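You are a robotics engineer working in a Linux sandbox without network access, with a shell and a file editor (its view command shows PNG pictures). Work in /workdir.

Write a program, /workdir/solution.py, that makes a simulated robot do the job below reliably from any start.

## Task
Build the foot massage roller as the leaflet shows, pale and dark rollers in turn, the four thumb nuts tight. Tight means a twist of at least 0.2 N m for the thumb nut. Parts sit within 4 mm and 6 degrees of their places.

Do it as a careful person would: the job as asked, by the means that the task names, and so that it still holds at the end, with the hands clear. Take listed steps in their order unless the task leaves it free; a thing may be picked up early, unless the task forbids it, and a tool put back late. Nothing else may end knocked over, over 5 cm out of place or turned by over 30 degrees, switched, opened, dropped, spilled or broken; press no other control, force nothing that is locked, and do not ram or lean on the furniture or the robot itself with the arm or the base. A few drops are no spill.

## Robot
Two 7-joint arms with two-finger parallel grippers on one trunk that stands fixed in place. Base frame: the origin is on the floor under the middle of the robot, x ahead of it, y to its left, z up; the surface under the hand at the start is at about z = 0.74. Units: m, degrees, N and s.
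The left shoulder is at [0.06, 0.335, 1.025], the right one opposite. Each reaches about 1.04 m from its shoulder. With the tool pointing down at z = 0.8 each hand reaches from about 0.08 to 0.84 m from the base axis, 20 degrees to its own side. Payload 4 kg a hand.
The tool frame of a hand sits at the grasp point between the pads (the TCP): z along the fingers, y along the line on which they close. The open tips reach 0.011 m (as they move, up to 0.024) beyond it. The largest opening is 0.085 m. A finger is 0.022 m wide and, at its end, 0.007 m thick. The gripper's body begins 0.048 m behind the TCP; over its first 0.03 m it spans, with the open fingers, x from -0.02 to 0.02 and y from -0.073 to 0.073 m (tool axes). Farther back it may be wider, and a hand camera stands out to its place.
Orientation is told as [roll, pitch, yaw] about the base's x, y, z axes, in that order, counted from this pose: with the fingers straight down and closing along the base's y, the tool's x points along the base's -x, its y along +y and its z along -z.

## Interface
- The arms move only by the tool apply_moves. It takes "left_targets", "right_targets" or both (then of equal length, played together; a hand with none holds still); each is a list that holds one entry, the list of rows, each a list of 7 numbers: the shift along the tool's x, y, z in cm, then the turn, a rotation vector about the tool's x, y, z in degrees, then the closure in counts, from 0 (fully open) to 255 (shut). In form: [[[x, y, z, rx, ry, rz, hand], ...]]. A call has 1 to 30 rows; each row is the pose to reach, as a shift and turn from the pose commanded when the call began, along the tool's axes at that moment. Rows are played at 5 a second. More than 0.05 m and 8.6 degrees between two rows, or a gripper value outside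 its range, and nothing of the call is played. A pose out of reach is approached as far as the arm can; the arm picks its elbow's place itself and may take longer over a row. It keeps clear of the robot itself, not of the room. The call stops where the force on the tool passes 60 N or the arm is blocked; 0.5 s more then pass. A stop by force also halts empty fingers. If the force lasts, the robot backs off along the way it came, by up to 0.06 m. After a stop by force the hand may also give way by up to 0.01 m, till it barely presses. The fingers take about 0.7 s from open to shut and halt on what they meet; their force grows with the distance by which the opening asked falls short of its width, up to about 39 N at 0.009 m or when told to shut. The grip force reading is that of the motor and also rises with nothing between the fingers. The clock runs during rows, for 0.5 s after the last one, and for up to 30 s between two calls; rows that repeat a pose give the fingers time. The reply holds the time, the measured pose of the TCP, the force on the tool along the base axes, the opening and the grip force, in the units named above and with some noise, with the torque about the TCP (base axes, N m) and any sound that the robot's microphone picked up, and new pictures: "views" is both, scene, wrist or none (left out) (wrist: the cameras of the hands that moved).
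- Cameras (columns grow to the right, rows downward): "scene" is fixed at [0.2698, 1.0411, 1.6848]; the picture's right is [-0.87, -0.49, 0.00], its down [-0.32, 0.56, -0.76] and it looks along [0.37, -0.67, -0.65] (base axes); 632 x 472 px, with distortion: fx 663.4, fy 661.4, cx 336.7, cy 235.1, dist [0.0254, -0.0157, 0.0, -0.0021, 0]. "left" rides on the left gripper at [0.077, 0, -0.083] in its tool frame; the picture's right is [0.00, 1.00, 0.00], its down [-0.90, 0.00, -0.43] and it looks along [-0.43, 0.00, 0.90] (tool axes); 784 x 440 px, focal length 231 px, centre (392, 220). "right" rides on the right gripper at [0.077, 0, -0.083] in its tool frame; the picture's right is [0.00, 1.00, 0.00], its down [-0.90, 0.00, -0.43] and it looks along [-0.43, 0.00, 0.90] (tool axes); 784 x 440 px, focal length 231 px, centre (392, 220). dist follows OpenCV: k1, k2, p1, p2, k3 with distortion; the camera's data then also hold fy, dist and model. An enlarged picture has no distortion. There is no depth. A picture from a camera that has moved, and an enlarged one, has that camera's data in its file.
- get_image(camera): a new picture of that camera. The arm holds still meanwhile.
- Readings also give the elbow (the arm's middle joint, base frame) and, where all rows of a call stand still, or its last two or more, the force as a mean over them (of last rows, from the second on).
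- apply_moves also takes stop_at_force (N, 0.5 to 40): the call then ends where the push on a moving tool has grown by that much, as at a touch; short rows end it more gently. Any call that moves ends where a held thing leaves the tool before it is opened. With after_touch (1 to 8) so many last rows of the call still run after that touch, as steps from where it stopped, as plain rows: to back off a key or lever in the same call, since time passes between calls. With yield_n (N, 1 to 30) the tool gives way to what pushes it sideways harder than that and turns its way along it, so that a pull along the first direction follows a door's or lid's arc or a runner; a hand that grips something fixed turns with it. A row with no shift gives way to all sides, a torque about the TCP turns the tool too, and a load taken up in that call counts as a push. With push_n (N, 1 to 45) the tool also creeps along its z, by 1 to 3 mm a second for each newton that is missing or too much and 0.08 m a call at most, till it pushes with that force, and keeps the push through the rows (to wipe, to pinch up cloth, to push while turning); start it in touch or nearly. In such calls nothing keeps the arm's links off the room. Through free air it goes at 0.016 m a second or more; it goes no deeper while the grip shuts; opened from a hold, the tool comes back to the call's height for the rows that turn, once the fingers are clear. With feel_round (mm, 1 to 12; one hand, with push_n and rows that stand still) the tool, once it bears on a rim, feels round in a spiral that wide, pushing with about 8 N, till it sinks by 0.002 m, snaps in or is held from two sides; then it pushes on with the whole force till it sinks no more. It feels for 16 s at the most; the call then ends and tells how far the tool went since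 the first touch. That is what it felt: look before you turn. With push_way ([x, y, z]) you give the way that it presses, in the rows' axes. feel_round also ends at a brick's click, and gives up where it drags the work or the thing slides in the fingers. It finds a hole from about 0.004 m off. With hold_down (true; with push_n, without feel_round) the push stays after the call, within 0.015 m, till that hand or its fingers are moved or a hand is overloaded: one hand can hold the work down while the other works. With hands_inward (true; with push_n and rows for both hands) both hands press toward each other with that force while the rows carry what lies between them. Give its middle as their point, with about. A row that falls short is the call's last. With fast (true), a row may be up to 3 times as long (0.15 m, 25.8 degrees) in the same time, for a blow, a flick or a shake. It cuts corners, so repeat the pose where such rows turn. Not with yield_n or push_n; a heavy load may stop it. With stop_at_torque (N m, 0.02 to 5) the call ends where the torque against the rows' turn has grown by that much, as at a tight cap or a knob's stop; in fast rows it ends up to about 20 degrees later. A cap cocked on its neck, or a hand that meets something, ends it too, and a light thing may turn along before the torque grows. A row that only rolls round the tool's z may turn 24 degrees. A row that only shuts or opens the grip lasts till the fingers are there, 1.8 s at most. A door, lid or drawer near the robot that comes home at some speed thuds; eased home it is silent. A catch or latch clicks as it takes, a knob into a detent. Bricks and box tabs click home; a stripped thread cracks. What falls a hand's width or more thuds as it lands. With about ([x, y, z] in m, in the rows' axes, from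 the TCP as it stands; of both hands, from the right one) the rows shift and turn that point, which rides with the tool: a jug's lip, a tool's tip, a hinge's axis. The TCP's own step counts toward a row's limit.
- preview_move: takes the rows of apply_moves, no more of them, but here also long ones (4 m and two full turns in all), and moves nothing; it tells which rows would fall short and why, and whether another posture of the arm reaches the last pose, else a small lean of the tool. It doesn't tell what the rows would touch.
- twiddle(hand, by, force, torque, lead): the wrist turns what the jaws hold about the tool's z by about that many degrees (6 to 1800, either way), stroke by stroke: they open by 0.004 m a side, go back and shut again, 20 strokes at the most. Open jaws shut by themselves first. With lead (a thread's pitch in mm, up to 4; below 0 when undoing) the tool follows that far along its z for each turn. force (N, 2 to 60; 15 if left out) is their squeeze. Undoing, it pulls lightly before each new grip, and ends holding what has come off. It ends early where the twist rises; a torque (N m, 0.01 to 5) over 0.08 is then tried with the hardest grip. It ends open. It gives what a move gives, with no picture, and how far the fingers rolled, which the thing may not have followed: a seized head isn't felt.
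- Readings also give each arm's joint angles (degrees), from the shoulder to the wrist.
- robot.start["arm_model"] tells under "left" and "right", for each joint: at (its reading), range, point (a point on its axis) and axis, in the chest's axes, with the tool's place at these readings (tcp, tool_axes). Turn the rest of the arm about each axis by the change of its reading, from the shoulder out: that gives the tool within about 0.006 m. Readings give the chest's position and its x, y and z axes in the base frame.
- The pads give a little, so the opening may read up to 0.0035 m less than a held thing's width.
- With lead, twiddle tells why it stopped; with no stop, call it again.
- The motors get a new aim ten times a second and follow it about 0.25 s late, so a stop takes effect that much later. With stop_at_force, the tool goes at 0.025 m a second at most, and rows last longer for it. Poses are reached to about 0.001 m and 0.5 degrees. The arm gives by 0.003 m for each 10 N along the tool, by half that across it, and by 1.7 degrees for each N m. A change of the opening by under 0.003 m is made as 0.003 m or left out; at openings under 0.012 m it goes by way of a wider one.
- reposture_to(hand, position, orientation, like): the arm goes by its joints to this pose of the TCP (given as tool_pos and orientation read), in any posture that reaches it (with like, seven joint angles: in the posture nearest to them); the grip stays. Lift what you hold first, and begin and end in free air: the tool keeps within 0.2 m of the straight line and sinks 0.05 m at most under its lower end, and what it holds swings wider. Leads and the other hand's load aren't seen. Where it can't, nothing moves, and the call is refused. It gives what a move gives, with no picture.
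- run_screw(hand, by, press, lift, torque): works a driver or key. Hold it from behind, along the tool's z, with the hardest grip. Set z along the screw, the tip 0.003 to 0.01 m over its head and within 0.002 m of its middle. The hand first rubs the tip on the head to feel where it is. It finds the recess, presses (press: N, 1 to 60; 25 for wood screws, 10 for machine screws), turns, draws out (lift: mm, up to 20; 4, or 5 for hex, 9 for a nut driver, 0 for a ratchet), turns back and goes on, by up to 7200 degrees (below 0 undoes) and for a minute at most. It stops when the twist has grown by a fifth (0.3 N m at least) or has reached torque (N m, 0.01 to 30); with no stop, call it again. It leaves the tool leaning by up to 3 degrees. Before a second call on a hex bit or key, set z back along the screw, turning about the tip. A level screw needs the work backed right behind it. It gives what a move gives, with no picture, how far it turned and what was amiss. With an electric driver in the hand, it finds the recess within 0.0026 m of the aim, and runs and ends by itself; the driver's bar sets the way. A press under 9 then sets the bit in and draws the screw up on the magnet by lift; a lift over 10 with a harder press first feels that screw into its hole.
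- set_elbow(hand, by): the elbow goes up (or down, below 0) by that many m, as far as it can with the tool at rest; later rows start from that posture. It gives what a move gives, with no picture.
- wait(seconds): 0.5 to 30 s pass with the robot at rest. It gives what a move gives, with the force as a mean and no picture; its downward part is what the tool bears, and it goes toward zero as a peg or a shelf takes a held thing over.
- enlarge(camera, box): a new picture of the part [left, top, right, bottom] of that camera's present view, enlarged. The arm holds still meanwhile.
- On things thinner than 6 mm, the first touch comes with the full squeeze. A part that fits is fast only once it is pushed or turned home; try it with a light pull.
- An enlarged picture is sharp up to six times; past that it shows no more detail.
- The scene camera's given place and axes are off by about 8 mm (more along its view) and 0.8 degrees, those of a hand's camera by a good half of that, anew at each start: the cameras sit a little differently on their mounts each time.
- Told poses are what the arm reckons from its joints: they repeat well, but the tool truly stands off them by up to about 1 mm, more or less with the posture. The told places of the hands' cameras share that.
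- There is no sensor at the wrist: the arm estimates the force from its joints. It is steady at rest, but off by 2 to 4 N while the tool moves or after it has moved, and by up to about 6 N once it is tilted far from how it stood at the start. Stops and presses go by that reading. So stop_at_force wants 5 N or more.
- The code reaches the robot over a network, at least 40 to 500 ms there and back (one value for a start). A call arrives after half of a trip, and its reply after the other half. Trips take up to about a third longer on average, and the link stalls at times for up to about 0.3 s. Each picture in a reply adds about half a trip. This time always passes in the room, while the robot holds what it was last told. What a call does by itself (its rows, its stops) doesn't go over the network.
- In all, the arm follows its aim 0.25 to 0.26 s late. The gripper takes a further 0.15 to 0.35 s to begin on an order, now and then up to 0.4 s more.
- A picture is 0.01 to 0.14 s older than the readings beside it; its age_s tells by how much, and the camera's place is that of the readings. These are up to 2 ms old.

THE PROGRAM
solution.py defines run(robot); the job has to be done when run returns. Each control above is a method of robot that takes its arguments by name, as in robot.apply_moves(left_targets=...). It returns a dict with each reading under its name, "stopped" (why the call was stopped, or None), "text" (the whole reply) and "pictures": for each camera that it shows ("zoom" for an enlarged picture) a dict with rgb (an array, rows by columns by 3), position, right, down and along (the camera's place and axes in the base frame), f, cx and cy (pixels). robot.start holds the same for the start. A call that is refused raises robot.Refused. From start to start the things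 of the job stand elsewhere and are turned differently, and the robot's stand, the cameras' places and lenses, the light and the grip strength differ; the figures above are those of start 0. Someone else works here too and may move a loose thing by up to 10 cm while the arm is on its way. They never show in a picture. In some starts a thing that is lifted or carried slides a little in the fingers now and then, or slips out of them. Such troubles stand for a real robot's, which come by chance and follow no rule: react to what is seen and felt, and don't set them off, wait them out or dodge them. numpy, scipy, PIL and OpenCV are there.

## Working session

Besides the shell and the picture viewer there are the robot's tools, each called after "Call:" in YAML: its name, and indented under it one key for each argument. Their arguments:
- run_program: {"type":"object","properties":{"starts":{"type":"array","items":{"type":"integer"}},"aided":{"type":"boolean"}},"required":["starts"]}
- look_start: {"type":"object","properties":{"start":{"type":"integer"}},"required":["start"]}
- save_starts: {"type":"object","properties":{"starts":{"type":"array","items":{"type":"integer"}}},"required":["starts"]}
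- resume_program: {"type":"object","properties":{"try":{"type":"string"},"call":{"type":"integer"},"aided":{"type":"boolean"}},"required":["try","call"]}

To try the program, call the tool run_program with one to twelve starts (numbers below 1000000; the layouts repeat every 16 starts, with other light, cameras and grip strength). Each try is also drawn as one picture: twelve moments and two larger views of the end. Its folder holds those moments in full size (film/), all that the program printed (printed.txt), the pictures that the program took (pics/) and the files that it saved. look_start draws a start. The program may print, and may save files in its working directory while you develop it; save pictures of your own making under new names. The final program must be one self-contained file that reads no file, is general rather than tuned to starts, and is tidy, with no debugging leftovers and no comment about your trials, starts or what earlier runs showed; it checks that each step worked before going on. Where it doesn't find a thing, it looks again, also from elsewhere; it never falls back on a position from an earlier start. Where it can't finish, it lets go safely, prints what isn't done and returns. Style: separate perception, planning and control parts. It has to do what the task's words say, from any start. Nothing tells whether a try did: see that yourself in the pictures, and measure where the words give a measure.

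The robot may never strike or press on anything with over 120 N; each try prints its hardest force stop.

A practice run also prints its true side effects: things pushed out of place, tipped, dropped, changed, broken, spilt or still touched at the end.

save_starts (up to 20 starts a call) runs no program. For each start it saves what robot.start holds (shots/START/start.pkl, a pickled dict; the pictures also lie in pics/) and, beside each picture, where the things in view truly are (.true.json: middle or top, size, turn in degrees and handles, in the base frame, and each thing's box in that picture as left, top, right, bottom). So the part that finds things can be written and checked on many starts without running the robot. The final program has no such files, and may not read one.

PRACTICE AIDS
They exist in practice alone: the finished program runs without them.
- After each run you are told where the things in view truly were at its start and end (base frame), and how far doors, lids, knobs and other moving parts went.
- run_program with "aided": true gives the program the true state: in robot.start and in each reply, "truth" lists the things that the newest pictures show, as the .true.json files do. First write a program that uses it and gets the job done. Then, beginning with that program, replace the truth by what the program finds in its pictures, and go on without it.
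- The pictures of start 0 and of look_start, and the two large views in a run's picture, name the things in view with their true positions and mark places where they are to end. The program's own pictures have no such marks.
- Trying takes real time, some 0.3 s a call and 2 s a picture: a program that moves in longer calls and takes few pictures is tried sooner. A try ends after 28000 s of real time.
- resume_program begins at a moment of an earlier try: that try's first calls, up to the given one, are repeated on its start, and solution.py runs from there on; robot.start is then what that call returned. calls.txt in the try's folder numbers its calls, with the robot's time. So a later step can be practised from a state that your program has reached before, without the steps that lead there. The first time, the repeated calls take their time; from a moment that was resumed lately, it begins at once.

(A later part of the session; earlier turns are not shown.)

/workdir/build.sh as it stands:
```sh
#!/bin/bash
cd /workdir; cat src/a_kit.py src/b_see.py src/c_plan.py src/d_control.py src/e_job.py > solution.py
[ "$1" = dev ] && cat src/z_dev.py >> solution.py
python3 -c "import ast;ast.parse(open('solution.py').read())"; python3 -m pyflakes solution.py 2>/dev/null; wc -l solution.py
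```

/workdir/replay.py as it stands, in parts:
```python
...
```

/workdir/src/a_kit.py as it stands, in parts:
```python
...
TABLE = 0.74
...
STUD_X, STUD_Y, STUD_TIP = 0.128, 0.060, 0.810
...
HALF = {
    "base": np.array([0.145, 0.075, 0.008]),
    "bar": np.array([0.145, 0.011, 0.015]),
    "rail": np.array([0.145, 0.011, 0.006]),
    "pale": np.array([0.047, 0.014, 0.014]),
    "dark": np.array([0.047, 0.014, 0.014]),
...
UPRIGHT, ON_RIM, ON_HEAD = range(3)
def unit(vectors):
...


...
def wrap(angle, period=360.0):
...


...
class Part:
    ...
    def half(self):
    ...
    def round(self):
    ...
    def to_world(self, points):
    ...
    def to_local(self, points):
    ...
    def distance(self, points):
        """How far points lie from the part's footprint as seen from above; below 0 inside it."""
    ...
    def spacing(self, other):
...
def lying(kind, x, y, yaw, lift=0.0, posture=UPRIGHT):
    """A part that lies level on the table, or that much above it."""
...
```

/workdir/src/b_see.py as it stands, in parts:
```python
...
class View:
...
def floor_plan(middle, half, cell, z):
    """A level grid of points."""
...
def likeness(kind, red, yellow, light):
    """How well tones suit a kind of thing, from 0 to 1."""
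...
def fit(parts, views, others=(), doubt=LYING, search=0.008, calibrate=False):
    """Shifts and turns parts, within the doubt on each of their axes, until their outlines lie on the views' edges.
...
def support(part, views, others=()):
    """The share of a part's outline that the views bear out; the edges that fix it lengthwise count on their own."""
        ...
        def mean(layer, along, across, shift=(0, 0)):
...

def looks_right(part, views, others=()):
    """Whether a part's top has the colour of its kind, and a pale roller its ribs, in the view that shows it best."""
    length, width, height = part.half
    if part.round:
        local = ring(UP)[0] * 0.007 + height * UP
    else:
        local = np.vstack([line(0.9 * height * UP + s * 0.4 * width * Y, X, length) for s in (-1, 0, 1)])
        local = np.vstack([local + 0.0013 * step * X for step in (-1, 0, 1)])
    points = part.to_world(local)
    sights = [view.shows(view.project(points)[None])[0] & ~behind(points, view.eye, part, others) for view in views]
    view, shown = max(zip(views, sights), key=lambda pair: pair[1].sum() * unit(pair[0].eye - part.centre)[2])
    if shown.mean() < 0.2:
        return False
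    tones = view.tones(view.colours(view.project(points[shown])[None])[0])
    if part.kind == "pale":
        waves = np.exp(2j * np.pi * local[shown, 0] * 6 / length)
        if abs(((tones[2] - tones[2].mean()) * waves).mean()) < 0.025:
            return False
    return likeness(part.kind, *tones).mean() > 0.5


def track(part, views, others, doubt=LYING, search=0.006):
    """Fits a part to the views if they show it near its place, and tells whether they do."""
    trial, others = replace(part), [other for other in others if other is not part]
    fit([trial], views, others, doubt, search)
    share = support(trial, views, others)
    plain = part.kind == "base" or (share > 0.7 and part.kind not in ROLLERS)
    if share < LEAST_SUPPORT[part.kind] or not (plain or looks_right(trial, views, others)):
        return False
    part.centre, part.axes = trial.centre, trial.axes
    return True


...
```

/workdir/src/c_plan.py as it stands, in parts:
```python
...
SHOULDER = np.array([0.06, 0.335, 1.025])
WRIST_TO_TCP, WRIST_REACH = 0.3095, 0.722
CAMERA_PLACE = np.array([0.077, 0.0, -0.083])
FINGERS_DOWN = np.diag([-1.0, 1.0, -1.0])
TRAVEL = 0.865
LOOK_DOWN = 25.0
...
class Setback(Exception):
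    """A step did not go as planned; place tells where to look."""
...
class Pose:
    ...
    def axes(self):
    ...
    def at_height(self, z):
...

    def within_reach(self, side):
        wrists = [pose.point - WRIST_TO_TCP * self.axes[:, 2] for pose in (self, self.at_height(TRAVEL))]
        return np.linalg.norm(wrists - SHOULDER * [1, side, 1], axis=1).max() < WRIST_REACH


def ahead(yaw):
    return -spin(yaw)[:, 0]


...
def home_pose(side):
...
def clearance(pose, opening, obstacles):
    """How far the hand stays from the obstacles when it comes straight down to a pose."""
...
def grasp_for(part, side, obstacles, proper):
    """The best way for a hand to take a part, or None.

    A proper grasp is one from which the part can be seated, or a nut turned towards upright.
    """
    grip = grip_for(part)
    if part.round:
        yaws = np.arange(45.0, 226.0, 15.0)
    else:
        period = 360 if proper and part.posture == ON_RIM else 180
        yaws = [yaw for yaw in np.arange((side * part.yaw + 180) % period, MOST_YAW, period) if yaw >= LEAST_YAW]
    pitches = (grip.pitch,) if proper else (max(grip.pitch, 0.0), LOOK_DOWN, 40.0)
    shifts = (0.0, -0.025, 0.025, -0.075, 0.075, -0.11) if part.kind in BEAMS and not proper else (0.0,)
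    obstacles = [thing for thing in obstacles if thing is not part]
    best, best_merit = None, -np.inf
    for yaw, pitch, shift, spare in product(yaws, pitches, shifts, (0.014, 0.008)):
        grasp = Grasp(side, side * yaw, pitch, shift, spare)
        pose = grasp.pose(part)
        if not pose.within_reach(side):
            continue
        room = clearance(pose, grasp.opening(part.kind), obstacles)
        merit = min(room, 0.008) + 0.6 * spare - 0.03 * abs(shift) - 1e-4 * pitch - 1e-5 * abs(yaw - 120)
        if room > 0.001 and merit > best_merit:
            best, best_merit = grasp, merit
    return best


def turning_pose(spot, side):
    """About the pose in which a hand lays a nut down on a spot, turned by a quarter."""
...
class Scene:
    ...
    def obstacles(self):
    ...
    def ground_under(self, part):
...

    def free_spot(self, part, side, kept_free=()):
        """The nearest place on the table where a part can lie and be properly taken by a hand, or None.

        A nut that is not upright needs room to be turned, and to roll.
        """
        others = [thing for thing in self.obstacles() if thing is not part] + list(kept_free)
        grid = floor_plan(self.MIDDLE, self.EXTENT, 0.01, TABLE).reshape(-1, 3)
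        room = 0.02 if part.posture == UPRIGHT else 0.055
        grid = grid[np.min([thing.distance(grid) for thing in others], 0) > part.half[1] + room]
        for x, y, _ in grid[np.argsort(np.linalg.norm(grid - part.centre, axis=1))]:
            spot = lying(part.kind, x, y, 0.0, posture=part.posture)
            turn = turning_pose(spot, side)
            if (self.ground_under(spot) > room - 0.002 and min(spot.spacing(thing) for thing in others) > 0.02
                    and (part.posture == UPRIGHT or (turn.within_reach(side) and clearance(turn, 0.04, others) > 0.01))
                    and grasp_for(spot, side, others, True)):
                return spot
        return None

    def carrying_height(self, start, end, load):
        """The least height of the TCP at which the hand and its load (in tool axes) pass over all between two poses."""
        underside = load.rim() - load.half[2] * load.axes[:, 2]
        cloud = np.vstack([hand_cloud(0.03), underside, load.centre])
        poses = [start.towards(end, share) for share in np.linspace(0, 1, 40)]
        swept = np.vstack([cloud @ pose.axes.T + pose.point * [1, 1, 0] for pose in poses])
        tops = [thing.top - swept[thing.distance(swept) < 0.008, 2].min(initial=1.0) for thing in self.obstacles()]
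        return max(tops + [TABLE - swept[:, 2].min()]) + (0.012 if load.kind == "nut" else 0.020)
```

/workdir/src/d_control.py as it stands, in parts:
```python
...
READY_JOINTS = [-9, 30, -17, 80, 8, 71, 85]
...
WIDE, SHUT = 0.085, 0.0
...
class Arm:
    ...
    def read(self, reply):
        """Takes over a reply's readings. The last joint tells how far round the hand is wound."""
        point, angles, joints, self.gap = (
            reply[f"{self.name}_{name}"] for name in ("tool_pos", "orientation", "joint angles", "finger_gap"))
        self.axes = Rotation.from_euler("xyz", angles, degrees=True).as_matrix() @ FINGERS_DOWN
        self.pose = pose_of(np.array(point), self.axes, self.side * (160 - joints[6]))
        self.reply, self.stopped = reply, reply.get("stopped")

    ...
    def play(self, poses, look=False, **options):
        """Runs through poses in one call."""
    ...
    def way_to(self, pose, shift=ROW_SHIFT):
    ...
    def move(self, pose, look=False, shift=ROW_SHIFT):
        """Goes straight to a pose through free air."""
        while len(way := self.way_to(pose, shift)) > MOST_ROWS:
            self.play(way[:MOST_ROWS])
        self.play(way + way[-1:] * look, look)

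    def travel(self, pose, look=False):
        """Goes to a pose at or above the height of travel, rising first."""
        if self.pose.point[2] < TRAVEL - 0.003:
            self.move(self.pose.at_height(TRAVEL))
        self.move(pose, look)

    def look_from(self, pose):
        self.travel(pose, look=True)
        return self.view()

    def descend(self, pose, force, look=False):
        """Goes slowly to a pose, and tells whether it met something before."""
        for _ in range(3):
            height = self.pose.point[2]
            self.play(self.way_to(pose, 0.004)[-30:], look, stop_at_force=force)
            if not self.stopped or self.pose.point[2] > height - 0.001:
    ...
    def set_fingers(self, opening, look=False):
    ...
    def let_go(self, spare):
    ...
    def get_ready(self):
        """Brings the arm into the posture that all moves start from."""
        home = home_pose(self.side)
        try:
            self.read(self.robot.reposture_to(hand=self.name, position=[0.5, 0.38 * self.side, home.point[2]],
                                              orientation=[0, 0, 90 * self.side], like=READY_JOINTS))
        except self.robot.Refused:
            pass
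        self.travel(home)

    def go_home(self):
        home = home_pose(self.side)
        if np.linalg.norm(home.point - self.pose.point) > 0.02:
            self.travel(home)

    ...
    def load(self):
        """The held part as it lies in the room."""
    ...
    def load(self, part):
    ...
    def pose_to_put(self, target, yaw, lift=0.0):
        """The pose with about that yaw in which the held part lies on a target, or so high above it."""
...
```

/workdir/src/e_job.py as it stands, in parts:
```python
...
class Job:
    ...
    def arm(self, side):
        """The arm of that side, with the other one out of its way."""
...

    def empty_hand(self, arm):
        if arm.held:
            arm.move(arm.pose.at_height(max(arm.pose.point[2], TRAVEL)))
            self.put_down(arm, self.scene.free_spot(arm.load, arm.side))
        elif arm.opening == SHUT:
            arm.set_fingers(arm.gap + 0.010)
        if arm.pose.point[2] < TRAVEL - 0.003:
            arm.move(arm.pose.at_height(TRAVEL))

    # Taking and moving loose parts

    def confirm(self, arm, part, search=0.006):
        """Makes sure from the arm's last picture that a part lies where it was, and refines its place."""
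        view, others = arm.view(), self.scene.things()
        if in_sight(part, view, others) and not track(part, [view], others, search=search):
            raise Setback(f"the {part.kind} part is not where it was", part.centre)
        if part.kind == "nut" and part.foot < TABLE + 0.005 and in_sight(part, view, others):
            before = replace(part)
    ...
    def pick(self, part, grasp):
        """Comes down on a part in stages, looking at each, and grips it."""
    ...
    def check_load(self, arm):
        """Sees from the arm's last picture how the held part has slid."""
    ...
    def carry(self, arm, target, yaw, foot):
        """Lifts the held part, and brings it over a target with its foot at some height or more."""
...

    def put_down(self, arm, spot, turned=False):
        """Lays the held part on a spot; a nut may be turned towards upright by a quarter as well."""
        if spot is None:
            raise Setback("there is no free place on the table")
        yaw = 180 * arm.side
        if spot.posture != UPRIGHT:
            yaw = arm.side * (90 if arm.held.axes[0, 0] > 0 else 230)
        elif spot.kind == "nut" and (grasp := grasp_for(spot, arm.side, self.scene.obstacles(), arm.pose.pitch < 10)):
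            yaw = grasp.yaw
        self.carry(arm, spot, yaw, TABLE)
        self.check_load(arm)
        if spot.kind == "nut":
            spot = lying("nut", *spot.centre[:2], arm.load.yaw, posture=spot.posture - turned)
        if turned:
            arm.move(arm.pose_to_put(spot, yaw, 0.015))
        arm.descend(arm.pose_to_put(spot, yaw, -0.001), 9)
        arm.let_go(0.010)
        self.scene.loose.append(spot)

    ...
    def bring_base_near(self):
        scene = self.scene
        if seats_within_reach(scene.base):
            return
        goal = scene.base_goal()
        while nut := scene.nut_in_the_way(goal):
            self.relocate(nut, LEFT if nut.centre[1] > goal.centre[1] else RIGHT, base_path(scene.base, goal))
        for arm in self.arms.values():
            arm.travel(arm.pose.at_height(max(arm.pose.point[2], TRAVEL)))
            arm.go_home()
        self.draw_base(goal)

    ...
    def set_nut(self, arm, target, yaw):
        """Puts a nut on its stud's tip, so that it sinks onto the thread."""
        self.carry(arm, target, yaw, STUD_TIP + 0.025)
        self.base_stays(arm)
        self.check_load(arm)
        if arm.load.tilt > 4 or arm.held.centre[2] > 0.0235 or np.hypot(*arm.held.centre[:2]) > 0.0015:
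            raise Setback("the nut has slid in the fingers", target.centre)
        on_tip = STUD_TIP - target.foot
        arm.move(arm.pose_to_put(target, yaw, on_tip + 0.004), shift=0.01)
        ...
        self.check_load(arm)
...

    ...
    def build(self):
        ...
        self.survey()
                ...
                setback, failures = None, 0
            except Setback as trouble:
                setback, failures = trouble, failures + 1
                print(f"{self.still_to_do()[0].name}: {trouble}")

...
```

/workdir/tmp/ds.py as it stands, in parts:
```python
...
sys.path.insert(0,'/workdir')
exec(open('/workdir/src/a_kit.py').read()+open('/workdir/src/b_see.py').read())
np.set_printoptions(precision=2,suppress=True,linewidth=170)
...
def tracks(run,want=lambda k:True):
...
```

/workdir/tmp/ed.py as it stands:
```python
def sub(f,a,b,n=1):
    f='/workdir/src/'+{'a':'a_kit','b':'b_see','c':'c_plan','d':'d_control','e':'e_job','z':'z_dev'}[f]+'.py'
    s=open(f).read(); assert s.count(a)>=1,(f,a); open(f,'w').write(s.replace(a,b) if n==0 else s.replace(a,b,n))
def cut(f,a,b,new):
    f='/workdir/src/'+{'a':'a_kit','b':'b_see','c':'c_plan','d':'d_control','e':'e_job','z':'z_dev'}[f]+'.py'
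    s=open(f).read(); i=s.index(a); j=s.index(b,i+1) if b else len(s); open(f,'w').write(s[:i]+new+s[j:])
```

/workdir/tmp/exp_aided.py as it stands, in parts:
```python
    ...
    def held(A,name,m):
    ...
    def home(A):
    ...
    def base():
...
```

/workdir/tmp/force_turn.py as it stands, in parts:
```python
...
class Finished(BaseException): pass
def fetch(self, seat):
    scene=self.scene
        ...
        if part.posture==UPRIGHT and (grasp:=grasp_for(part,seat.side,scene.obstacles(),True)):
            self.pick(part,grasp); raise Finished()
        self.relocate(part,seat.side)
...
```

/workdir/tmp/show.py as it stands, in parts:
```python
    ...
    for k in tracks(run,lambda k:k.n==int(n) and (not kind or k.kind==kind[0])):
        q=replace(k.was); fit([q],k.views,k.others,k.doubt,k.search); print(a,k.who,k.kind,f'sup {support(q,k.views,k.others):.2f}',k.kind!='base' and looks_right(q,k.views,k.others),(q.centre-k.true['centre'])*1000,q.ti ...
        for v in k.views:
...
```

```bash
cd /workdir && cat > tmp/t23.py <<'EOF'
import sys,glob; sys.path.insert(0,'/workdir')
import pickle,numpy as np
from scipy.spatial.transform import Rotation as Ro
def bend(p,z,side):
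    w=p-0.3095*z-np.array([.06,.335*side,1.025]); span=np.linalg.norm(w); a,b=.4208,.3144
    drop=np.degrees(np.arccos(np.clip((span**2+b*b-a*a)/(2*span*b),-1,1))); el=np.degrees(np.arcsin(w[2]/span))
    r=w[:2]/np.linalg.norm(w[:2])
    return 90+el-drop-np.degrees(np.arctan2(z[:2]@r,-z[2]))
if __name__=='__main__':
  rows=[]
  for run in sorted(glob.glob('runs/017*'))[:7]+['runs/020_start162']:
    R=[r for r in pickle.load(open(run+'/rec.pkl','rb')) if not isinstance(r[2],str)]
    for n,r in enumerate(R[3:17 if '020' in run else None],3):
        for s,side in(('left',1),('right',-1)):
            d=r[2]; z=(Ro.from_euler('xyz',d[s+'_orientation'],degrees=True).as_matrix()@np.diag([-1,1,-1]))[:,2]
            J=d[s+'_joint angles']; rows.append((J[5],bend(np.array(d[s+'_tool_pos']),z,side),J[4],J[6]))
            if abs(J[6])>160 or abs(J[4])>55: print(run[-3:],n,r[0],s,d[s+'_tool_pos'],d[s+'_orientation'],J)
  rows=np.array(rows)
  for lo in range(-10,60,5):
    m=(rows[:,1]>=lo)&(rows[:,1]<lo+5)
    if m.any(): print(lo,m.sum(),rows[m,0].min(),rows[m,0].max())
  for x in (.52,.56,.6,.64):
    print(x,[round(bend(np.array([x,y,z]),np.array([np.sin(np.radians(25)),0,-np.cos(np.radians(25))]),1)) for y in (.335,.15,0) for z in (.77,.83,.865)])
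EOF
python3 tmp/t23.py
```

```text
161 289 twiddle left [0.7013, 0.1989, 0.8317] [0.0, 0.2, -9.8] [-0.5, 62.8, -35.0, 49.8, 31.8, 75.0, 163.3]
161 290 apply_moves left [0.7015, 0.1988, 0.8291] [-0.1, -0.3, -9.8] [-0.7, 62.6, -35.0, 50.9, 32.0, 73.8, 163.0]
161 291 twiddle left [0.7015, 0.1991, 0.8265] [0.1, 0.0, -9.7] [-0.4, 62.9, -34.3, 50.4, 31.5, 74.0, 163.2]
161 292 apply_moves left [0.7014, 0.1991, 0.8289] [0.1, 0.0, -9.7] [-0.4, 62.7, -34.3, 50.3, 31.5, 74.2, 163.2]
161 317 twiddle left [0.582, 0.1984, 0.8312] [0.7, -0.4, -29.5] [-11.0, 53.0, -48.3, 83.6, 43.1, 62.3, 163.3]
161 318 apply_moves left [0.5823, 0.1986, 0.8291] [0.1, 0.0, -29.5] [-11.2, 53.6, -48.4, 83.0, 42.8, 62.8, 164.0]
161 319 twiddle left [0.5816, 0.199, 0.8278] [0.6, -0.3, -29.5] [-11.3, 53.6, -48.9, 83.7, 43.8, 62.4, 163.0]
161 320 apply_moves left [0.5815, 0.1978, 0.8288] [0.0, 0.1, -29.5] [-11.4, 53.9, -49.2, 82.9, 43.2, 63.2, 163.6]
161 387 twiddle right [0.5811, -0.0574, 0.8301] [0.9, 0.0, 19.2] [45.7, 52.9, 38.1, 72.8, -33.7, 65.3, -165.6]
161 388 apply_moves right [0.581, -0.0572, 0.8291] [0.1, 0.0, 19.2] [46.2, 53.1, 38.4, 72.8, -33.4, 65.1, -166.1]
161 389 twiddle right [0.5798, -0.0577, 0.827] [0.6, 0.2, 18.9] [46.1, 53.2, 38.6, 73.1, -34.1, 65.2, -165.7]
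161 390 apply_moves right [0.5795, -0.0573, 0.8296] [-0.1, 0.1, 18.9] [46.7, 53.2, 39.0, 72.9, -33.5, 65.3, -166.3]
163 290 twiddle left [0.7081, 0.1777, 0.8319] [0.4, -0.2, -9.9] [2.7, 63.9, -33.2, 46.3, 30.9, 76.1, 163.0]
163 291 apply_moves left [0.7075, 0.1771, 0.8284] [-0.3, 0.1, -9.9] [2.3, 64.3, -33.5, 46.2, 30.5, 76.0, 163.3]
163 292 twiddle left [0.7079, 0.1777, 0.827] [0.4, -0.1, -10.0] [2.9, 64.0, -32.3, 46.5, 30.1, 75.6, 163.5]
163 293 apply_moves left [0.708, 0.1777, 0.8293] [-0.1, -0.3, -10.0] [2.5, 63.8, -32.5, 46.8, 29.8, 75.3, 163.6]
163 314 twiddle left [0.588, 0.1775, 0.8312] [0.2, 0.0, -30.3] [-8.2, 54.3, -48.1, 80.2, 42.3, 64.2, 163.9]
163 315 apply_moves left [0.5878, 0.1775, 0.8291] [0.2, 0.0, -30.3] [-8.2, 54.5, -47.9, 80.3, 42.5, 64.0, 163.8]
163 316 twiddle left [0.5877, 0.1773, 0.8284] [0.8, 0.1, -30.2] [-7.9, 54.5, -47.9, 80.5, 43.2, 64.1, 163.1]
163 317 apply_moves left [0.5873, 0.177, 0.8282] [-0.2, -0.2, -30.2] [-8.7, 54.7, -48.5, 80.6, 42.7, 63.7, 163.6]
163 345 twiddle right [0.7091, -0.0782, 0.8267] [-0.2, -0.2, 21.7] [27.5, 67.0, 24.8, 34.6, -22.8, 81.0, -171.9]
163 346 apply_moves right [0.7088, -0.078, 0.8293] [0.2, 0.0, 21.7] [27.1, 67.1, 24.6, 33.8, -23.0, 81.8, -171.8]
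163 370 twiddle right [0.5889, -0.0784, 0.8303] [-0.2, -0.3, 20.8] [45.0, 52.9, 39.8, 73.7, -34.1, 64.9, -161.7]
163 371 apply_moves right [0.5891, -0.0784, 0.829] [-0.2, -0.3, 20.8] [45.0, 53.1, 39.7, 73.7, -34.2, 64.8, -161.6]
163 372 twiddle right [0.5881, -0.0787, 0.8289] [-0.1, 0.0, 21.3] [44.6, 53.0, 39.1, 73.6, -33.6, 64.8, -161.5]
163 373 apply_moves right [0.5881, -0.0787, 0.8288] [-0.1, 0.0, 21.3] [44.6, 53.0, 39.1, 73.6, -33.6, 64.8, -161.5]
164 323 twiddle left [0.5984, 0.1578, 0.8312] [-0.5, -0.9, -30.0] [-5.8, 55.1, -46.9, 77.4, 41.1, 64.1, 164.2]
164 324 apply_moves left [0.5985, 0.1573, 0.8291] [0.2, 0.3, -30.0] [-4.6, 55.7, -46.3, 76.0, 41.2, 65.7, 164.1]
164 325 twiddle left [0.5978, 0.1577, 0.8273] [-0.1, -0.4, -30.2] [-5.6, 55.7, -47.2, 77.2, 42.0, 64.6, 163.6]
164 326 apply_moves left [0.5979, 0.1575, 0.8293] [-0.2, 0.1, -30.2] [-5.4, 55.9, -47.3, 76.4, 41.7, 65.6, 164.0]
164 375 twiddle right [0.5976, -0.0982, 0.8302] [0.2, -0.6, 19.4] [42.9, 52.7, 39.7, 74.3, -34.6, 64.3, -160.5]
164 376 apply_moves right [0.5977, -0.0984, 0.8288] [0.0, 0.1, 19.3] [42.6, 53.2, 39.7, 73.3, -34.3, 65.4, -160.9]
164 377 twiddle right [0.5979, -0.098, 0.8256] [0.5, -0.4, 19.3] [42.2, 53.0, 38.8, 74.2, -34.3, 64.0, -160.6]
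164 378 apply_moves right [0.5972, -0.0982, 0.8292] [-0.2, 0.0, 19.3] [42.7, 53.0, 39.3, 73.6, -33.7, 65.0, -161.5]
165 284 twiddle left [0.7096, 0.1785, 0.8304] [-0.4, -0.1, -9.3] [2.2, 64.3, -33.7, 45.7, 30.5, 76.3, 163.1]
165 285 apply_moves left [0.7097, 0.1787, 0.8287] [0.2, 0.3, -9.3] [2.7, 64.7, -33.3, 44.9, 30.8, 77.0, 163.0]
165 286 twiddle left [0.7092, 0.1788, 0.8264] [0.2, -0.1, -9.3] [2.8, 64.1, -32.1, 46.3, 29.8, 75.5, 163.0]
165 287 apply_moves left [0.709, 0.1788, 0.8289] [0.2, -0.2, -9.3] [2.8, 64.0, -32.1, 46.2, 29.8, 75.7, 163.1]
165 311 twiddle left [0.5896, 0.1788, 0.8292] [0.2, -0.5, -29.5] [-8.2, 54.0, -47.2, 80.7, 42.0, 62.9, 163.5]
165 312 apply_moves left [0.5895, 0.1791, 0.8293] [0.2, 0.0, -29.5] [-8.0, 54.3, -47.1, 80.1, 41.8, 63.8, 163.8]
165 313 twiddle left [0.5901, 0.1783, 0.8273] [0.6, -0.7, -29.7] [-8.3, 54.3, -47.8, 81.1, 43.3, 62.8, 162.6]
165 314 apply_moves left [0.5899, 0.1779, 0.829] [0.1, 0.0, -29.6] [-8.3, 54.7, -48.1, 79.9, 42.6, 64.3, 163.4]
165 374 twiddle right [0.5893, -0.0777, 0.8297] [0.3, -0.2, 19.6] [44.8, 53.1, 39.9, 73.6, -34.8, 65.1, -162.4]
165 375 apply_moves right [0.5892, -0.0773, 0.8284] [-0.1, 0.1, 19.6] [45.0, 53.5, 40.1, 73.1, -34.6, 65.6, -162.8]
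165 376 twiddle right [0.5894, -0.0778, 0.827] [0.3, -0.3, 19.4] [44.6, 53.1, 39.2, 73.8, -34.3, 64.5, -162.9]
165 377 apply_moves right [0.589, -0.0777, 0.8279] [-0.1, 0.1, 19.4] [44.7, 53.3, 39.4, 73.2, -34.0, 65.2, -163.3]
165 378 twiddle right [0.5895, -0.0784, 0.8271] [0.2, 0.0, 19.6] [44.3, 53.2, 38.9, 73.4, -34.0, 64.9, -163.0]
165 379 apply_moves right [0.5895, -0.0784, 0.8283] [0.2, 0.0, 19.6] [44.3, 53.1, 38.9, 73.4, -33.9, 65.0, -163.0]
165 380 twiddle right [0.5888, -0.0777, 0.8285] [-0.6, 0.1, 18.9] [45.0, 53.4, 39.6, 73.1, -33.7, 65.3, -164.2]
165 381 apply_moves right [0.5889, -0.0779, 0.8285] [0.2, 0.1, 18.9] [44.5, 53.2, 39.3, 73.2, -34.1, 65.3, -163.6]
165 386 twiddle right [0.588, -0.078, 0.8291] [-0.4, -0.5, 14.8] [45.8, 53.2, 40.9, 74.2, -35.0, 64.7, -167.2]
165 387 apply_moves right [0.5879, -0.0779, 0.8291] [-0.1, -0.1, 14.8] [45.4, 53.3, 40.7, 73.7, -35.1, 65.4, -167.1]
165 401 twiddle right [0.588, -0.0783, 0.8287] [-0.3, -0.5, 19.8] [45.0, 52.7, 39.2, 74.3, -33.7, 64.0, -162.9]
165 402 apply_moves right [0.5882, -0.0784, 0.8287] [0.1, -0.2, 19.8] [44.6, 52.8, 38.9, 73.9, -33.8, 64.6, -162.8]
165 403 twiddle right [0.5881, -0.0786, 0.8284] [0.1, -0.2, 19.8] [44.6, 52.8, 38.9, 74.0, -33.9, 64.5, -162.7]
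165 404 apply_moves right [0.5881, -0.0786, 0.8284] [0.1, -0.2, 19.8] [44.6, 52.8, 38.9, 74.0, -33.9, 64.5, -162.7]
166 327 twiddle left [0.5983, 0.1579, 0.831] [0.4, -0.6, -30.9] [-5.1, 54.9, -46.4, 77.3, 41.6, 64.4, 164.4]
166 328 apply_moves left [0.5976, 0.1573, 0.8285] [0.1, 0.1, -30.9] [-4.9, 55.5, -46.4, 76.6, 41.3, 65.2, 164.8]
166 329 twiddle left [0.5993, 0.1579, 0.8273] [0.1, 0.5, -31.1] [-5.1, 56.4, -47.3, 75.7, 42.1, 66.2, 164.9]
166 330 apply_moves left [0.5991, 0.1576, 0.8289] [-0.2, 0.0, -31.1] [-5.5, 56.0, -47.6, 76.2, 42.0, 65.7, 164.9]
166 331 twiddle left [0.5993, 0.1578, 0.8284] [-0.4, 0.2, -31.3] [-5.7, 56.4, -47.9, 76.0, 42.1, 66.1, 165.2]
166 332 apply_moves left [0.599, 0.1576, 0.8283] [0.1, 0.0, -31.4] [-5.5, 56.1, -47.7, 76.4, 42.4, 65.7, 164.7]
166 375 apply_moves right [0.6815, -0.0083, 0.9209] [0.1, 25.2, 179.9] [64.4, 65.7, 83.5, 69.7, -66.9, 67.5, 4.6]
166 376 apply_moves right [0.612, -0.0993, 0.9228] [0.2, 24.9, -179.6] [71.0, 58.8, 86.6, 94.4, -68.8, 61.8, 24.3]
166 377 apply_moves right [0.7129, -0.0999, 0.922] [-0.1, 24.8, 179.7] [56.5, 63.8, 82.4, 73.5, -69.7, 66.8, 16.6]
166 378 apply_moves right [0.6822, -0.1881, 0.9222] [-0.2, 25.0, 179.9] [54.9, 58.6, 82.1, 88.0, -71.6, 62.9, 33.0]
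166 381 apply_moves right [0.7186, -0.0992, 0.8557] [0.1, 0.0, -90.5] [31.7, 71.1, 62.2, 31.2, -57.0, 92.7, 85.0]
166 382 apply_moves right [0.7173, -0.0981, 0.831] [0.1, 0.0, -90.5] [32.8, 72.3, 61.4, 34.2, -56.8, 89.6, 86.3]
166 426 twiddle right [0.5976, -0.0982, 0.8292] [0.2, -0.5, 9.2] [43.9, 53.4, 42.0, 74.3, -36.5, 65.1, -169.5]
166 427 apply_moves right [0.5977, -0.0982, 0.829] [-0.1, -0.1, 9.2] [43.8, 53.8, 42.1, 73.6, -36.2, 65.9, -169.9]
166 428 twiddle right [0.5969, -0.0982, 0.8277] [0.3, -0.4, 19.0] [42.4, 52.7, 39.0, 74.4, -34.2, 64.0, -160.9]
166 429 apply_moves right [0.5974, -0.0987, 0.8285] [0.2, 0.0, 19.0] [42.4, 53.0, 39.1, 73.7, -34.0, 64.9, -161.3]
-10 1 -2.4 -2.4
-5 1 1.5 1.5
0 1 6.9 6.9
5 37 5.0 11.2
10 96 10.0 16.1
15 94 15.1 21.0
20 186 20.3 26.4
25 198 24.9 31.4
30 196 30.2 62.9
35 201 35.0 42.1
40 195 39.9 66.8
45 275 44.8 67.5
50 192 49.5 64.3
55 276 54.4 66.2
0.52 [-12, 0, 7, -2, 8, 14, 14, 22, 27]
0.56 [-6, 4, 10, 2, 11, 17, 17, 25, 30]
0.6 [-1, 8, 14, 6, 15, 20, 20, 28, 32]
0.64 [4, 13, 18, 11, 19, 24, 24, 31, 36]
```

```bash
cd /workdir && python3 tmp/keepall.py runs/019_start167 | tail -1; cd tmp; cat > t24.py <<'EOF'
from ds import *
src=open('/workdir/src/b_see.py').read(); i=src.index('def looks_right'); j=src.index('def track')
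exec(src[i:j].replace('def looks_right','def lr').replace('.mean() > 0.5','.mean(), likeness("assembly",*tones).mean()'))
for run in ('/workdir/runs/019_start167','/workdir/runs/020_start162'):
    for k in tracks(run,lambda k:k.kind=='nut' and k.was.posture!=0):
        q=replace(k.was); fit([q],k.views,k.others,k.doubt,k.search)
        print(k.n,k.who,q.posture,f'{support(q,k.views,k.others):.2f}',np.round(lr(q,k.views,k.others),2),end=' | ')
EOF
python3 t24.py
```

```text
clock 1348 calls 42 cpu 4
9 pick 2 0.72 [1. 1.] | 10 pick 2 0.84 [1. 1.] | 11 pick 2 0.81 [1. 1.] | 15 pick 2 0.87 [1. 1.] | 17 check_load 2 0.84 [0.92 1.  ] | 22 pick 1 0.82 [0.38 0.87] | 23 pick 1 0.91 [0.71 0.83] | 24 pick 1 0.84 [0.67 0.75] | 28 pick 1 0.59 [0.68 0.78] | 30 check_load 1 0.79 [0.68 0.82] | 9 pick 1 0.93 [0.94 1.  ] | 10 pick 1 0.96 [1. 1.] | 11 pick 1 0.89 [0.74 1.  ] | 15 pick 1 0.94 [1. 1.] | 17 check_load 1 0.91 [0.97 1.  ] | 22 pick 1 0.62 [0.58 0.98] | 23 pick 1 0.65 [0.45 0.96] | 27 review 1 0.60 [0.45 0.98] | 40 pick 1 0.65 [0.45 0.75] | 44 review 1 0.63 [0.55 0.98] | 47 pick 1 0.55 [0.3  0.88] | 51 review 1 0.64 [0.62 1.  ] | 54 pick 1 0.55 [0.39 0.77] | 58 review 1 0.62 [0.56 0.99] | 61 pick 1 0.58 [0.29 0.89] | 65 review 1 0.64 [0.63 1.  ] | 68 pick 1 0.50 [0.33 0.95] | 72 review 1 0.65 [0.57 1.  ] | 75 pick 1 0.60 [0.3  0.89] | 
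```

```bash
cd /workdir && ls shots | head -30; ls shots/$(ls shots | head -1) shots/$(ls shots | head -1)/pics; python3 - <<'EOF'
import json,glob
for f in sorted(glob.glob('/workdir/shots/*/pics/000_scene.true.json'),key=lambda s:int(s.split('/')[3]))[:16]:
    T=json.load(open(f)); T=T if isinstance(T,list) else T.get('things',T)
    print(f.split('/')[3],' '.join(f"{t['name'].split()[0][:4]}({(t.get('centre') or t.get('middle') or t.get('top'))[0]:.2f},{(t.get('centre') or t.get('middle') or t.get('top'))[1]:.2f})" for t in T if 'ribbed' not in t['name'] and 'studded' not in t['name']))
EOF
```

```text
0
1
10
11
12
13
14
15
2
3
4
5
6
7
8
9
shots/0:
pics
start.pkl

shots/0/pics:
000_left.json
000_left.png
000_left.true.json
000_right.json
000_right.png
000_right.true.json
000_scene.json
000_scene.png
000_scene.true.json
0 roll(0.77,0.06) notc(0.68,0.27) top(0.73,0.39) notc(0.68,0.33) top(0.72,0.47) thum(0.59,0.15) thum(0.63,0.07) thum(0.60,0.01) thum(0.55,0.07) roll(0.75,-0.26)
1 roll(0.77,0.07) notc(0.73,0.26) top(0.77,0.39) notc(0.77,0.32) top(0.69,0.47) thum(0.60,0.20) thum(0.61,0.13) thum(0.59,0.06) thum(0.59,-0.04) roll(0.67,-0.24)
2 roll(0.80,0.07) notc(0.71,0.25) top(0.78,0.38) notc(0.71,0.32) top(0.74,0.48) thum(0.67,0.07) thum(0.68,-0.03) thum(0.62,0.02) thum(0.61,-0.05)
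3 roll(0.76,0.07) notc(0.70,0.27) top(0.74,0.37) notc(0.73,0.32) top(0.68,0.44) thum(0.56,0.13) thum(0.62,0.14) thum(0.60,0.03) thum(0.61,-0.03) roll(0.70,-0.26)
4 roll(0.76,0.06) notc(0.68,0.27) top(0.76,0.39) notc(0.72,0.32) top(0.75,0.45) thum(0.57,0.06) thum(0.63,0.13) thum(0.62,0.02) thum(0.63,-0.09) roll(0.68,-0.28)
5 roll(0.80,0.07) notc(0.75,0.26) top(0.77,0.37) notc(0.70,0.31) top(0.74,0.45) thum(0.63,0.20) thum(0.64,0.13) thum(0.61,0.02) thum(0.56,0.08)
6 roll(0.80,0.03) notc(0.67,0.23) top(0.73,0.34) notc(0.78,0.28) top(0.81,0.41) thum(0.65,0.14) thum(0.59,0.12) thum(0.67,0.01) thum(0.59,-0.00) roll(0.68,-0.29)
7 roll(0.80,0.05) notc(0.76,0.25) top(0.74,0.39) notc(0.71,0.32) top(0.81,0.47) thum(0.61,0.13) thum(0.57,0.06) thum(0.62,0.08) thum(0.63,-0.07) roll(0.72,-0.28)
8 roll(0.78,0.03) notc(0.69,0.22) top(0.71,0.37) notc(0.71,0.31) top(0.67,0.46) thum(0.60,0.16) thum(0.60,0.07) thum(0.62,-0.09) thum(0.58,-0.04)
9 roll(0.75,0.03) notc(0.72,0.24) top(0.80,0.39) notc(0.77,0.33) top(0.78,0.47) thum(0.56,0.04) thum(0.59,0.09) thum(0.63,0.02) thum(0.63,-0.07) roll(0.74,-0.29)
10 roll(0.74,0.03) notc(0.74,0.25) top(0.72,0.39) notc(0.72,0.32) top(0.75,0.46) thum(0.57,0.16) thum(0.60,0.06) thum(0.60,0.01) thum(0.55,0.04) roll(0.78,-0.27)
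11 roll(0.78,0.07) notc(0.74,0.27) top(0.74,0.38) notc(0.70,0.32) top(0.81,0.44) thum(0.58,0.16) thum(0.61,0.09) thum(0.66,0.05) thum(0.58,0.00) roll(0.67,-0.24)
12 roll(0.76,0.05) notc(0.78,0.27) top(0.84,0.38) notc(0.69,0.32) top(0.71,0.48) thum(0.59,0.13) thum(0.57,0.04) thum(0.63,0.02) thum(0.57,-0.03) roll(0.67,-0.31)
13 roll(0.76,0.05) notc(0.72,0.25) top(0.70,0.38) notc(0.79,0.33) top(0.67,0.47) thum(0.55,0.10) thum(0.61,0.08) thum(0.61,0.03) thum(0.62,-0.07)
14 roll(0.73,0.05) notc(0.72,0.23) top(0.71,0.38) notc(0.75,0.30) top(0.78,0.45) thum(0.58,0.15) thum(0.58,0.09) thum(0.59,0.04) thum(0.61,-0.07) roll(0.72,-0.29)
15 roll(0.80,0.05) notc(0.75,0.27) top(0.74,0.38) notc(0.73,0.34) top(0.68,0.46) thum(0.61,0.20) thum(0.67,0.08) thum(0.60,0.00) thum(0.65,-0.07) roll(0.65,-0.26)
```

View /workdir/start0/pics/000_scene.png

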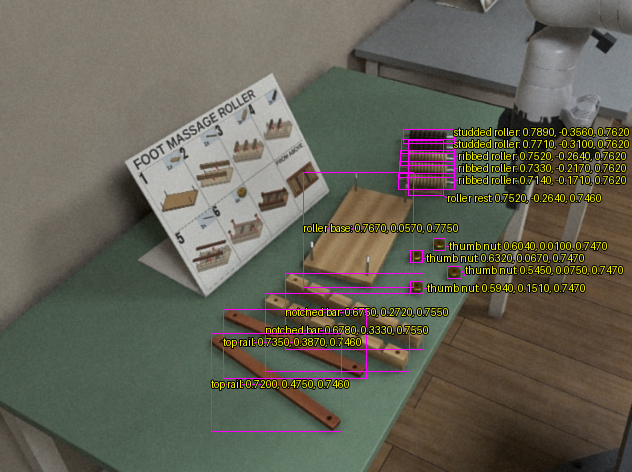

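```bash
cd /workdir && for r in runs/015* runs/017*; do awk -v r=${r:5} '/^#[0-9]+ t[0-9]+ (pick|put_down)/{last=last2; last2=$0; if($3=="pick")p=$0; pd=($3=="put_down")} /recover.*slipped/{print r, substr(p,1,48), "park="pd; f=1} f&&/discover.* ok/{d=$0} f&&/ (fill|pick) /&&!/ok|FAIL/{print "      ->",substr(d,1,62), substr(d,length(d)-12); f=0; d=""}' $r/log.txt; done
```

```text
015_start153 #175 t390 pick pale[ 743.3 -285.8  762. ] -2 Gra park=0
      -> #188 t413   discover pale ok [ 741.8 -286.8  762. ] tilt 0.0 s .4 truetilt 0
015_start153 #190 t419 pick pale[ 741.8 -286.8  762. ] -2 Gra park=0
      -> #202 t439   discover pale ok [ 741.8 -285.7  762. ] tilt 0.0 s .7 truetilt 0
017_start160 #119 t261 pick pale[ 714.8 -170.4  762. ] 22 Gra park=0
      -> #132 t281   discover pale ok [ 716.7 -170.4  762. ] tilt 0.0 s 3 truetilt 67
017_start162 #238 t519 pick rail[782.2 382.4 746. ] -1 Grasp( park=0
      -> #252 t543   discover rail ok [789.4 380.9 746. ] tilt 0.0 sup  .3 truetilt 0
017_start162 #255 t552 pick rail[789.4 380.9 746. ] -0 Grasp( park=0
      -> #269 t575   discover rail ok [794.9 379.8 746. ] tilt 0.0 sup  .0 truetilt 0
017_start162 #313 t662 pick nut[540.  70. 747.] 0 Grasp(side= park=0
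      -> #334 t705   discover nut ok [528.5  91.5 739.9] tilt 1.2 sup 0 0 truetilt 90
017_start164 #26 t74 pick nut[569.9  60.3 747. ] 0 Grasp(side park=1
      -> #38 t117   discover nut ok [569.1  59.2 747. ] tilt 0.0 sup 1. .0 truetilt 0
017_start166 #388 t1847 pick nut[550.   0. 747.] 0 Grasp(side park=0
      -> #402 t1867   discover nut ok [548.6  -4.5 747. ] tilt 0.0 sup  .0 truetilt 0
017_start166 #404 t1873 pick nut[548.6  -4.5 747. ] -0 Grasp( park=0
      -> #415 t1892   discover nut ok [548.4 -10.8 747. ] tilt 0.0 sup  .0 truetilt 0
017_start167 #118 t305 pick bar[714.8 316.5 755. ] -0 Grasp(s park=0
      -> #132 t330   discover bar ok [714.6 314.4 755. ] tilt 0.0 sup 0 .2 truetilt 0
017_start167 #353 t1251 pick nut[550.  60. 747.] 0 Grasp(side park=0
      -> #367 t1277   discover nut ok [532.8  98.9 740.8] tilt 0.2 sup   truetilt 180
```

```bash
cd /workdir/tmp && cat > e40.py <<'EOF'
from ed import *
sub('b','''    return likeness(part.kind, *tones).mean() > 0.5
''','''    return likeness(part.kind, *tones).mean() > (0.25 if part.posture == ON_RIM else 0.5)
''')
sub('c','''WRIST_TO_TCP, WRIST_REACH = 0.3095, 0.722
''','''UPPER_ARM, FOREARM, WRIST_TO_TCP = 0.421, 0.314, 0.3095
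WRIST_REACH, LEAST_BEND = 0.722, 11.0
''')
cut('c','    def within_reach','def ahead','''    def wrist(self, side):
        """Where the wrist is, as seen from the shoulder."""
        return self.point - WRIST_TO_TCP * self.axes[:, 2] - SHOULDER * [1, side, 1]

    def bend(self, side):
        """By how much the hand is bent down from the forearm. Near 0 the wrist may flip over."""
        wrist = self.wrist(side)
        span, fingers = np.linalg.norm(wrist), self.axes[:, 2]
        slope = np.arccos((span ** 2 + FOREARM ** 2 - UPPER_ARM ** 2) / (2 * span * FOREARM)) - np.arcsin(wrist[2] / span)
        return np.degrees(np.arctan2(-fingers[2], fingers[:2] @ unit(wrist[:2])) - slope)

    def within_reach(self, side):
        raised = self.at_height(TRAVEL)
        return (max(np.linalg.norm(pose.wrist(side)) for pose in (self, raised)) < WRIST_REACH
                and raised.bend(side) > LEAST_BEND)


''')
sub('c','''(max(grip.pitch, 0.0), LOOK_DOWN, 40.0)''','''(0.0, LOOK_DOWN, 40.0)''')
sub('c','''- 1e-4 * pitch - 1e-5 * abs(yaw - 120)''','''- 1e-4 * abs(pitch - grip.pitch) - 1e-5 * abs(yaw - 120)''')
cut('c','    def free_spot','    def carrying_height','''    def free_spots(self, part, side, kept_free):
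        """Yields places on the table, nearest first, where a part can lie, each with a hand's proper grasp there.

        A nut that is not upright needs room to be turned, and to roll.
        """
        others = [thing for thing in self.obstacles() if thing is not part] + list(kept_free)
        grid = floor_plan(self.MIDDLE, self.EXTENT, 0.01, TABLE).reshape(-1, 3)
        room = 0.02 if part.posture == UPRIGHT else 0.055
        grid = grid[np.min([thing.distance(grid) for thing in others], 0) > part.half[1] + room]
        for x, y, _ in grid[np.argsort(np.linalg.norm(grid - part.centre, axis=1))]:
            spot = lying(part.kind, x, y, 0.0, posture=part.posture)
            turn = turning_pose(spot, side)
            if (self.ground_under(spot) > room - 0.002 and min(spot.spacing(thing) for thing in others) > 0.02
                    and (part.posture == UPRIGHT or (turn.within_reach(side) and clearance(turn, 0.04, others) > 0.01))
                    and (grasp := grasp_for(spot, side, others, True))):
                yield spot, grasp

    def way_inboard(self, nut, side):
        """Places by which a nut gets from the table's edge to beside an end of the base, with no need to go high."""
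        if self.ground_under(nut) > 0.08:
            return []
        along, across, _ = self.base.to_local(nut.centre)
        end = -side * max(-side * along, HALF["base"][0] + 0.05)
        return [lying("nut", *self.base.to_world([end, y, 0.0])[:2], nut.yaw) for y in (across, -0.025)]

''')
sub('d','''        point, angles, joints, self.gap = (''','''        point, angles, self.joints, self.gap = (''')
sub('d','''(160 - joints[6])''','''(160 - self.joints[6])''')
cut('d','        self.play(way + way[-1:] * look, look)','    def look_from','''        self.play(way + way[-1:] * look, look)
        if np.linalg.norm(pose.point - self.pose.point) > 0.01 or abs(wrap(pose.yaw - self.pose.yaw)) > 5:
            raise Setback(f"the {self.name} arm fell short", pose.point)

    def rise(self):
        """Comes up to the height of travel, and out of a posture in which the wrist has flipped over."""
        if abs(self.joints[4]) > 90 or self.joints[5] < -5:
            self.get_ready()
        elif self.pose.point[2] < TRAVEL - 0.003:
            self.move(self.pose.at_height(TRAVEL))

    def travel(self, pose, look=False):
        """Goes to a pose at or above the height of travel, rising first."""
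        self.rise()
        self.move(pose, look)

''')
cut('d','        home = home_pose(self.side)\n        try:','    def go_home','''        home = home_pose(self.side)
        self.play(self.way_to(self.pose.at_height(max(self.pose.point[2], home.point[2]))))
        with suppress(self.robot.Refused):
            self.read(self.robot.reposture_to(hand=self.name, position=[0.5, 0.38 * self.side, home.point[2]],
                                              orientation=[0, 0, 90 * self.side], like=READY_JOINTS))
        self.move(home)

''')
cut('e','    def empty_hand','    # Taking and moving','''    def empty_hand(self, arm):
        if arm.held:
            arm.rise()
            self.put_down(arm, arm.side)
        elif arm.opening == SHUT:
            arm.set_fingers(arm.gap + 0.010)
        arm.rise()

''')
cut('e','    def put_down','    def fetch','''    def place_to_lay(self, arm, taker, kept_free):
        """The nearest free spot where an arm can lay its load for a hand to take it, and the arm's yaw for that."""
        for spot, grasp in self.scene.free_spots(arm.load, taker, kept_free):
            if spot.posture != UPRIGHT:
                yaw = arm.side * (90 if arm.held.axes[0, 0] > 0 else 230)
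            else:
                yaw = grasp.yaw * taker * arm.side if spot.round else 180 * arm.side
            pose = arm.pose_to_put(spot, yaw)
            if pose.within_reach(arm.side) and clearance(pose, arm.gap + 0.010, self.scene.obstacles()) > 0.001:
                return spot, yaw
        raise Setback("there is no free place on the table")

    def put_down(self, arm, taker, kept_free=(), turned=False):
        """Lays the held part on the table; a nut may be turned towards upright by a quarter as well."""
        spot, yaw = self.place_to_lay(arm, taker, kept_free)
        self.carry(arm, spot, yaw, TABLE)
        self.check_load(arm)
        if spot.kind == "nut":
            spot = lying("nut", *spot.centre[:2], arm.load.yaw, posture=spot.posture - turned)
        if turned:
            arm.move(arm.pose_to_put(spot, yaw, 0.015))
        arm.descend(arm.pose_to_put(spot, yaw, -0.001), 9)
        arm.let_go(0.010)
        self.scene.loose.append(spot)

    def relocate(self, part, side, kept_free=()):
        """Moves a part to a free place where a hand can take it, or a nut one step nearer to lying upright."""
        tumbled = part.posture != UPRIGHT
        for proper, mover in product((True, False), (side, -side)):
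            if grasp := grasp_for(part, mover, self.scene.obstacles(), proper):
                self.pick(part, grasp)
                return self.put_down(self.arms[mover], mover if tumbled else side, kept_free, turned=proper and tumbled)
        raise Setback(f"the {part.kind} part cannot be taken where it lies")

''')
sub('e','''        self.carry(arm, target, yaw, STUD_TIP + 0.025)
''','''        for place in self.scene.way_inboard(arm.load, arm.side):
            if arm.pose_to_put(place, arm.pose.yaw).within_reach(arm.side):
                self.carry(arm, place, arm.pose.yaw, TABLE)
        self.carry(arm, target, yaw, STUD_TIP + 0.025)
''')
sub('e','''            arm.travel(arm.pose.at_height(max(arm.pose.point[2], TRAVEL)))
            arm.go_home()''','''            arm.go_home()''')
sub('e','''            except Setback as trouble:
                setback, failures = trouble, failures + 1
''','''            except (Setback, self.robot.Refused) as trouble:
                setback, failures = trouble if isinstance(trouble, Setback) else Setback(trouble), failures + 1
''')
EOF
python3 e40.py; cd ..; ./build.sh dev; grep -n "free_spot\|put_down" src/*.py; cat tmp/t4.py | head -30
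```

```text
1626 solution.py
src/c_plan.py:352:    def free_spots(self, part, side, kept_free):
src/e_job.py:99:            self.put_down(arm, arm.side)
src/e_job.py:156:        for spot, grasp in self.scene.free_spots(arm.load, taker, kept_free):
src/e_job.py:166:    def put_down(self, arm, taker, kept_free=(), turned=False):
src/e_job.py:185:                return self.put_down(self.arms[mover], mover if tumbled else side, kept_free, turned=proper and tumbled)
src/z_dev.py:50:for n in ('fill','pick','put_down','recover','draw_base','survey'): _wrap(Job,n)
exec(open('/workdir/tmp/ds.py').read())
cal=pickle.load(open('tmp/cal.pkl','rb'))
for f in FILES:
    V,T=load(f); views=V['left'][:4]+V['right'][:4]; print(f[14:27],end=' ')
    for s in V:
        cam=V[s][0].camera; cam.error=cal[f,s][0].copy(); cam.margin=.002
        for v in V[s]: v.correct()
    known=[]
    for k,n in {'base':1,**KIT}.items():
        C=candidates(k,views,np.array([.72,.05]),np.array([.22,.55]),CRADLE_LIFT if k in ROLLERS else 0)
        print(k,end=' ')
        for p in C:
            if any(p.overlaps(o) for o in known): continue
            vs=sorted(views,key=lambda v:np.linalg.norm(v.eye-p.centre))[:3]
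            ok=track(p,vs,known,search=.008)
            q=min((q for q in T if q.kind==k),key=lambda q:np.linalg.norm(q.centre-p.centre)); d=np.linalg.norm(q.centre-p.centre)*1000
            print(f'{"" if ok else "X"}{d:.0f}/{support(p,vs,known):.2f}',end=' ')
            if ok: known.append(p)
    print(len(known))
```

```bash
cd /workdir && ./build.sh dev && python3 tmp/resume.py runs/017_start162 319 && cat tmp/force_turn.py | sed 's/self.pick(part,grasp); raise Finished()/return self.pick(part,grasp)/' >> solution.py && echo "SEATS=SEATS[:10]" >> solution.py
```

```text
1626 solution.py
```

Call:
resume_program:
  try: "017_start162"
  call: 319
  aided: true

```text
start 162: the program ran to its end; ended at 896 s after 81 calls; force stops 0; side effects: none; picture: runs/021_start162/film.png
truly, at the start (base frame, m): roller base middle [0.801, 0.067, 0.775], turned -93.0 degrees; notched bar middle [0.715, 0.252, 0.755], turned 3.0 degrees; top rail middle [0.783, 0.382, 0.746], turned -1.0 degrees; notched bar middle [0.709, 0.316, 0.755], turned -7.0 degrees; top rail middle [0.745, 0.483, 0.746], turned -1.0 degrees; ribbed roller middle [0.752, -0.159, 0.762], turned -89.0 degrees; studded roller middle [0.755, -0.309, 0.762], turned -89.0 degrees; ribbed roller middle [0.753, -0.209, 0.762], turned -89.0 degrees; studded roller middle [0.756, -0.359, 0.762], turned -89.0 degrees; ribbed roller middle [0.754, -0.259, 0.762], turned -89.0 degrees; thumb nut middle [0.668, 0.07, 0.747], turned -172.0 degrees; thumb nut middle [0.676, -0.025, 0.747], turned 175.0 degrees; thumb nut middle [0.616, 0.018, 0.747], turned 154.0 degrees; thumb nut middle [0.612, -0.054, 0.747], turned -148.0 degrees
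truly, at the end (base frame, m): roller base middle [0.65, 0.049, 0.775], turned -90.0 degrees; notched bar middle [0.711, 0.05, 0.773], turned -90.0 degrees; top rail middle [0.711, 0.049, 0.794], turned -90.0 degrees; notched bar middle [0.59, 0.049, 0.773], turned -90.0 degrees; top rail middle [0.59, 0.049, 0.794], turned -90.0 degrees; ribbed roller middle [0.649, 0.149, 0.782], turned -89.0 degrees; studded roller middle [0.65, 0.1, 0.782], turned -90.0 degrees; ribbed roller middle [0.65, 0.049, 0.782], turned -89.0 degrees; studded roller middle [0.651, 0.0, 0.782], turned -90.0 degrees; ribbed roller middle [0.65, -0.051, 0.782], turned -89.0 degrees; thumb nut middle [0.532, 0.087, 0.753], turned -154.0 degrees; thumb nut middle [0.671, -0.13, 0.747], turned -171.0 degrees; thumb nut middle [0.541, 0.019, 0.747], turned 154.0 degrees; thumb nut middle [0.54, -0.05, 0.747], turned -147.0 degrees; roller rest middle [0.754, -0.259, 0.746], turned -89.0 degrees
far left nut: the nut part cannot be taken where it lies
far left nut: the nut part cannot be taken where it lies
far left nut: the nut part cannot be taken where it lies
far left nut: the nut part cannot be taken where it lies
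far left nut: the nut part cannot be taken where it lies
far left nut: the nut part cannot be taken where it lies
far left nut: the nut part cannot be taken where it lies
Not done: far left nut.
clock 896 calls 81 cpu 22
```

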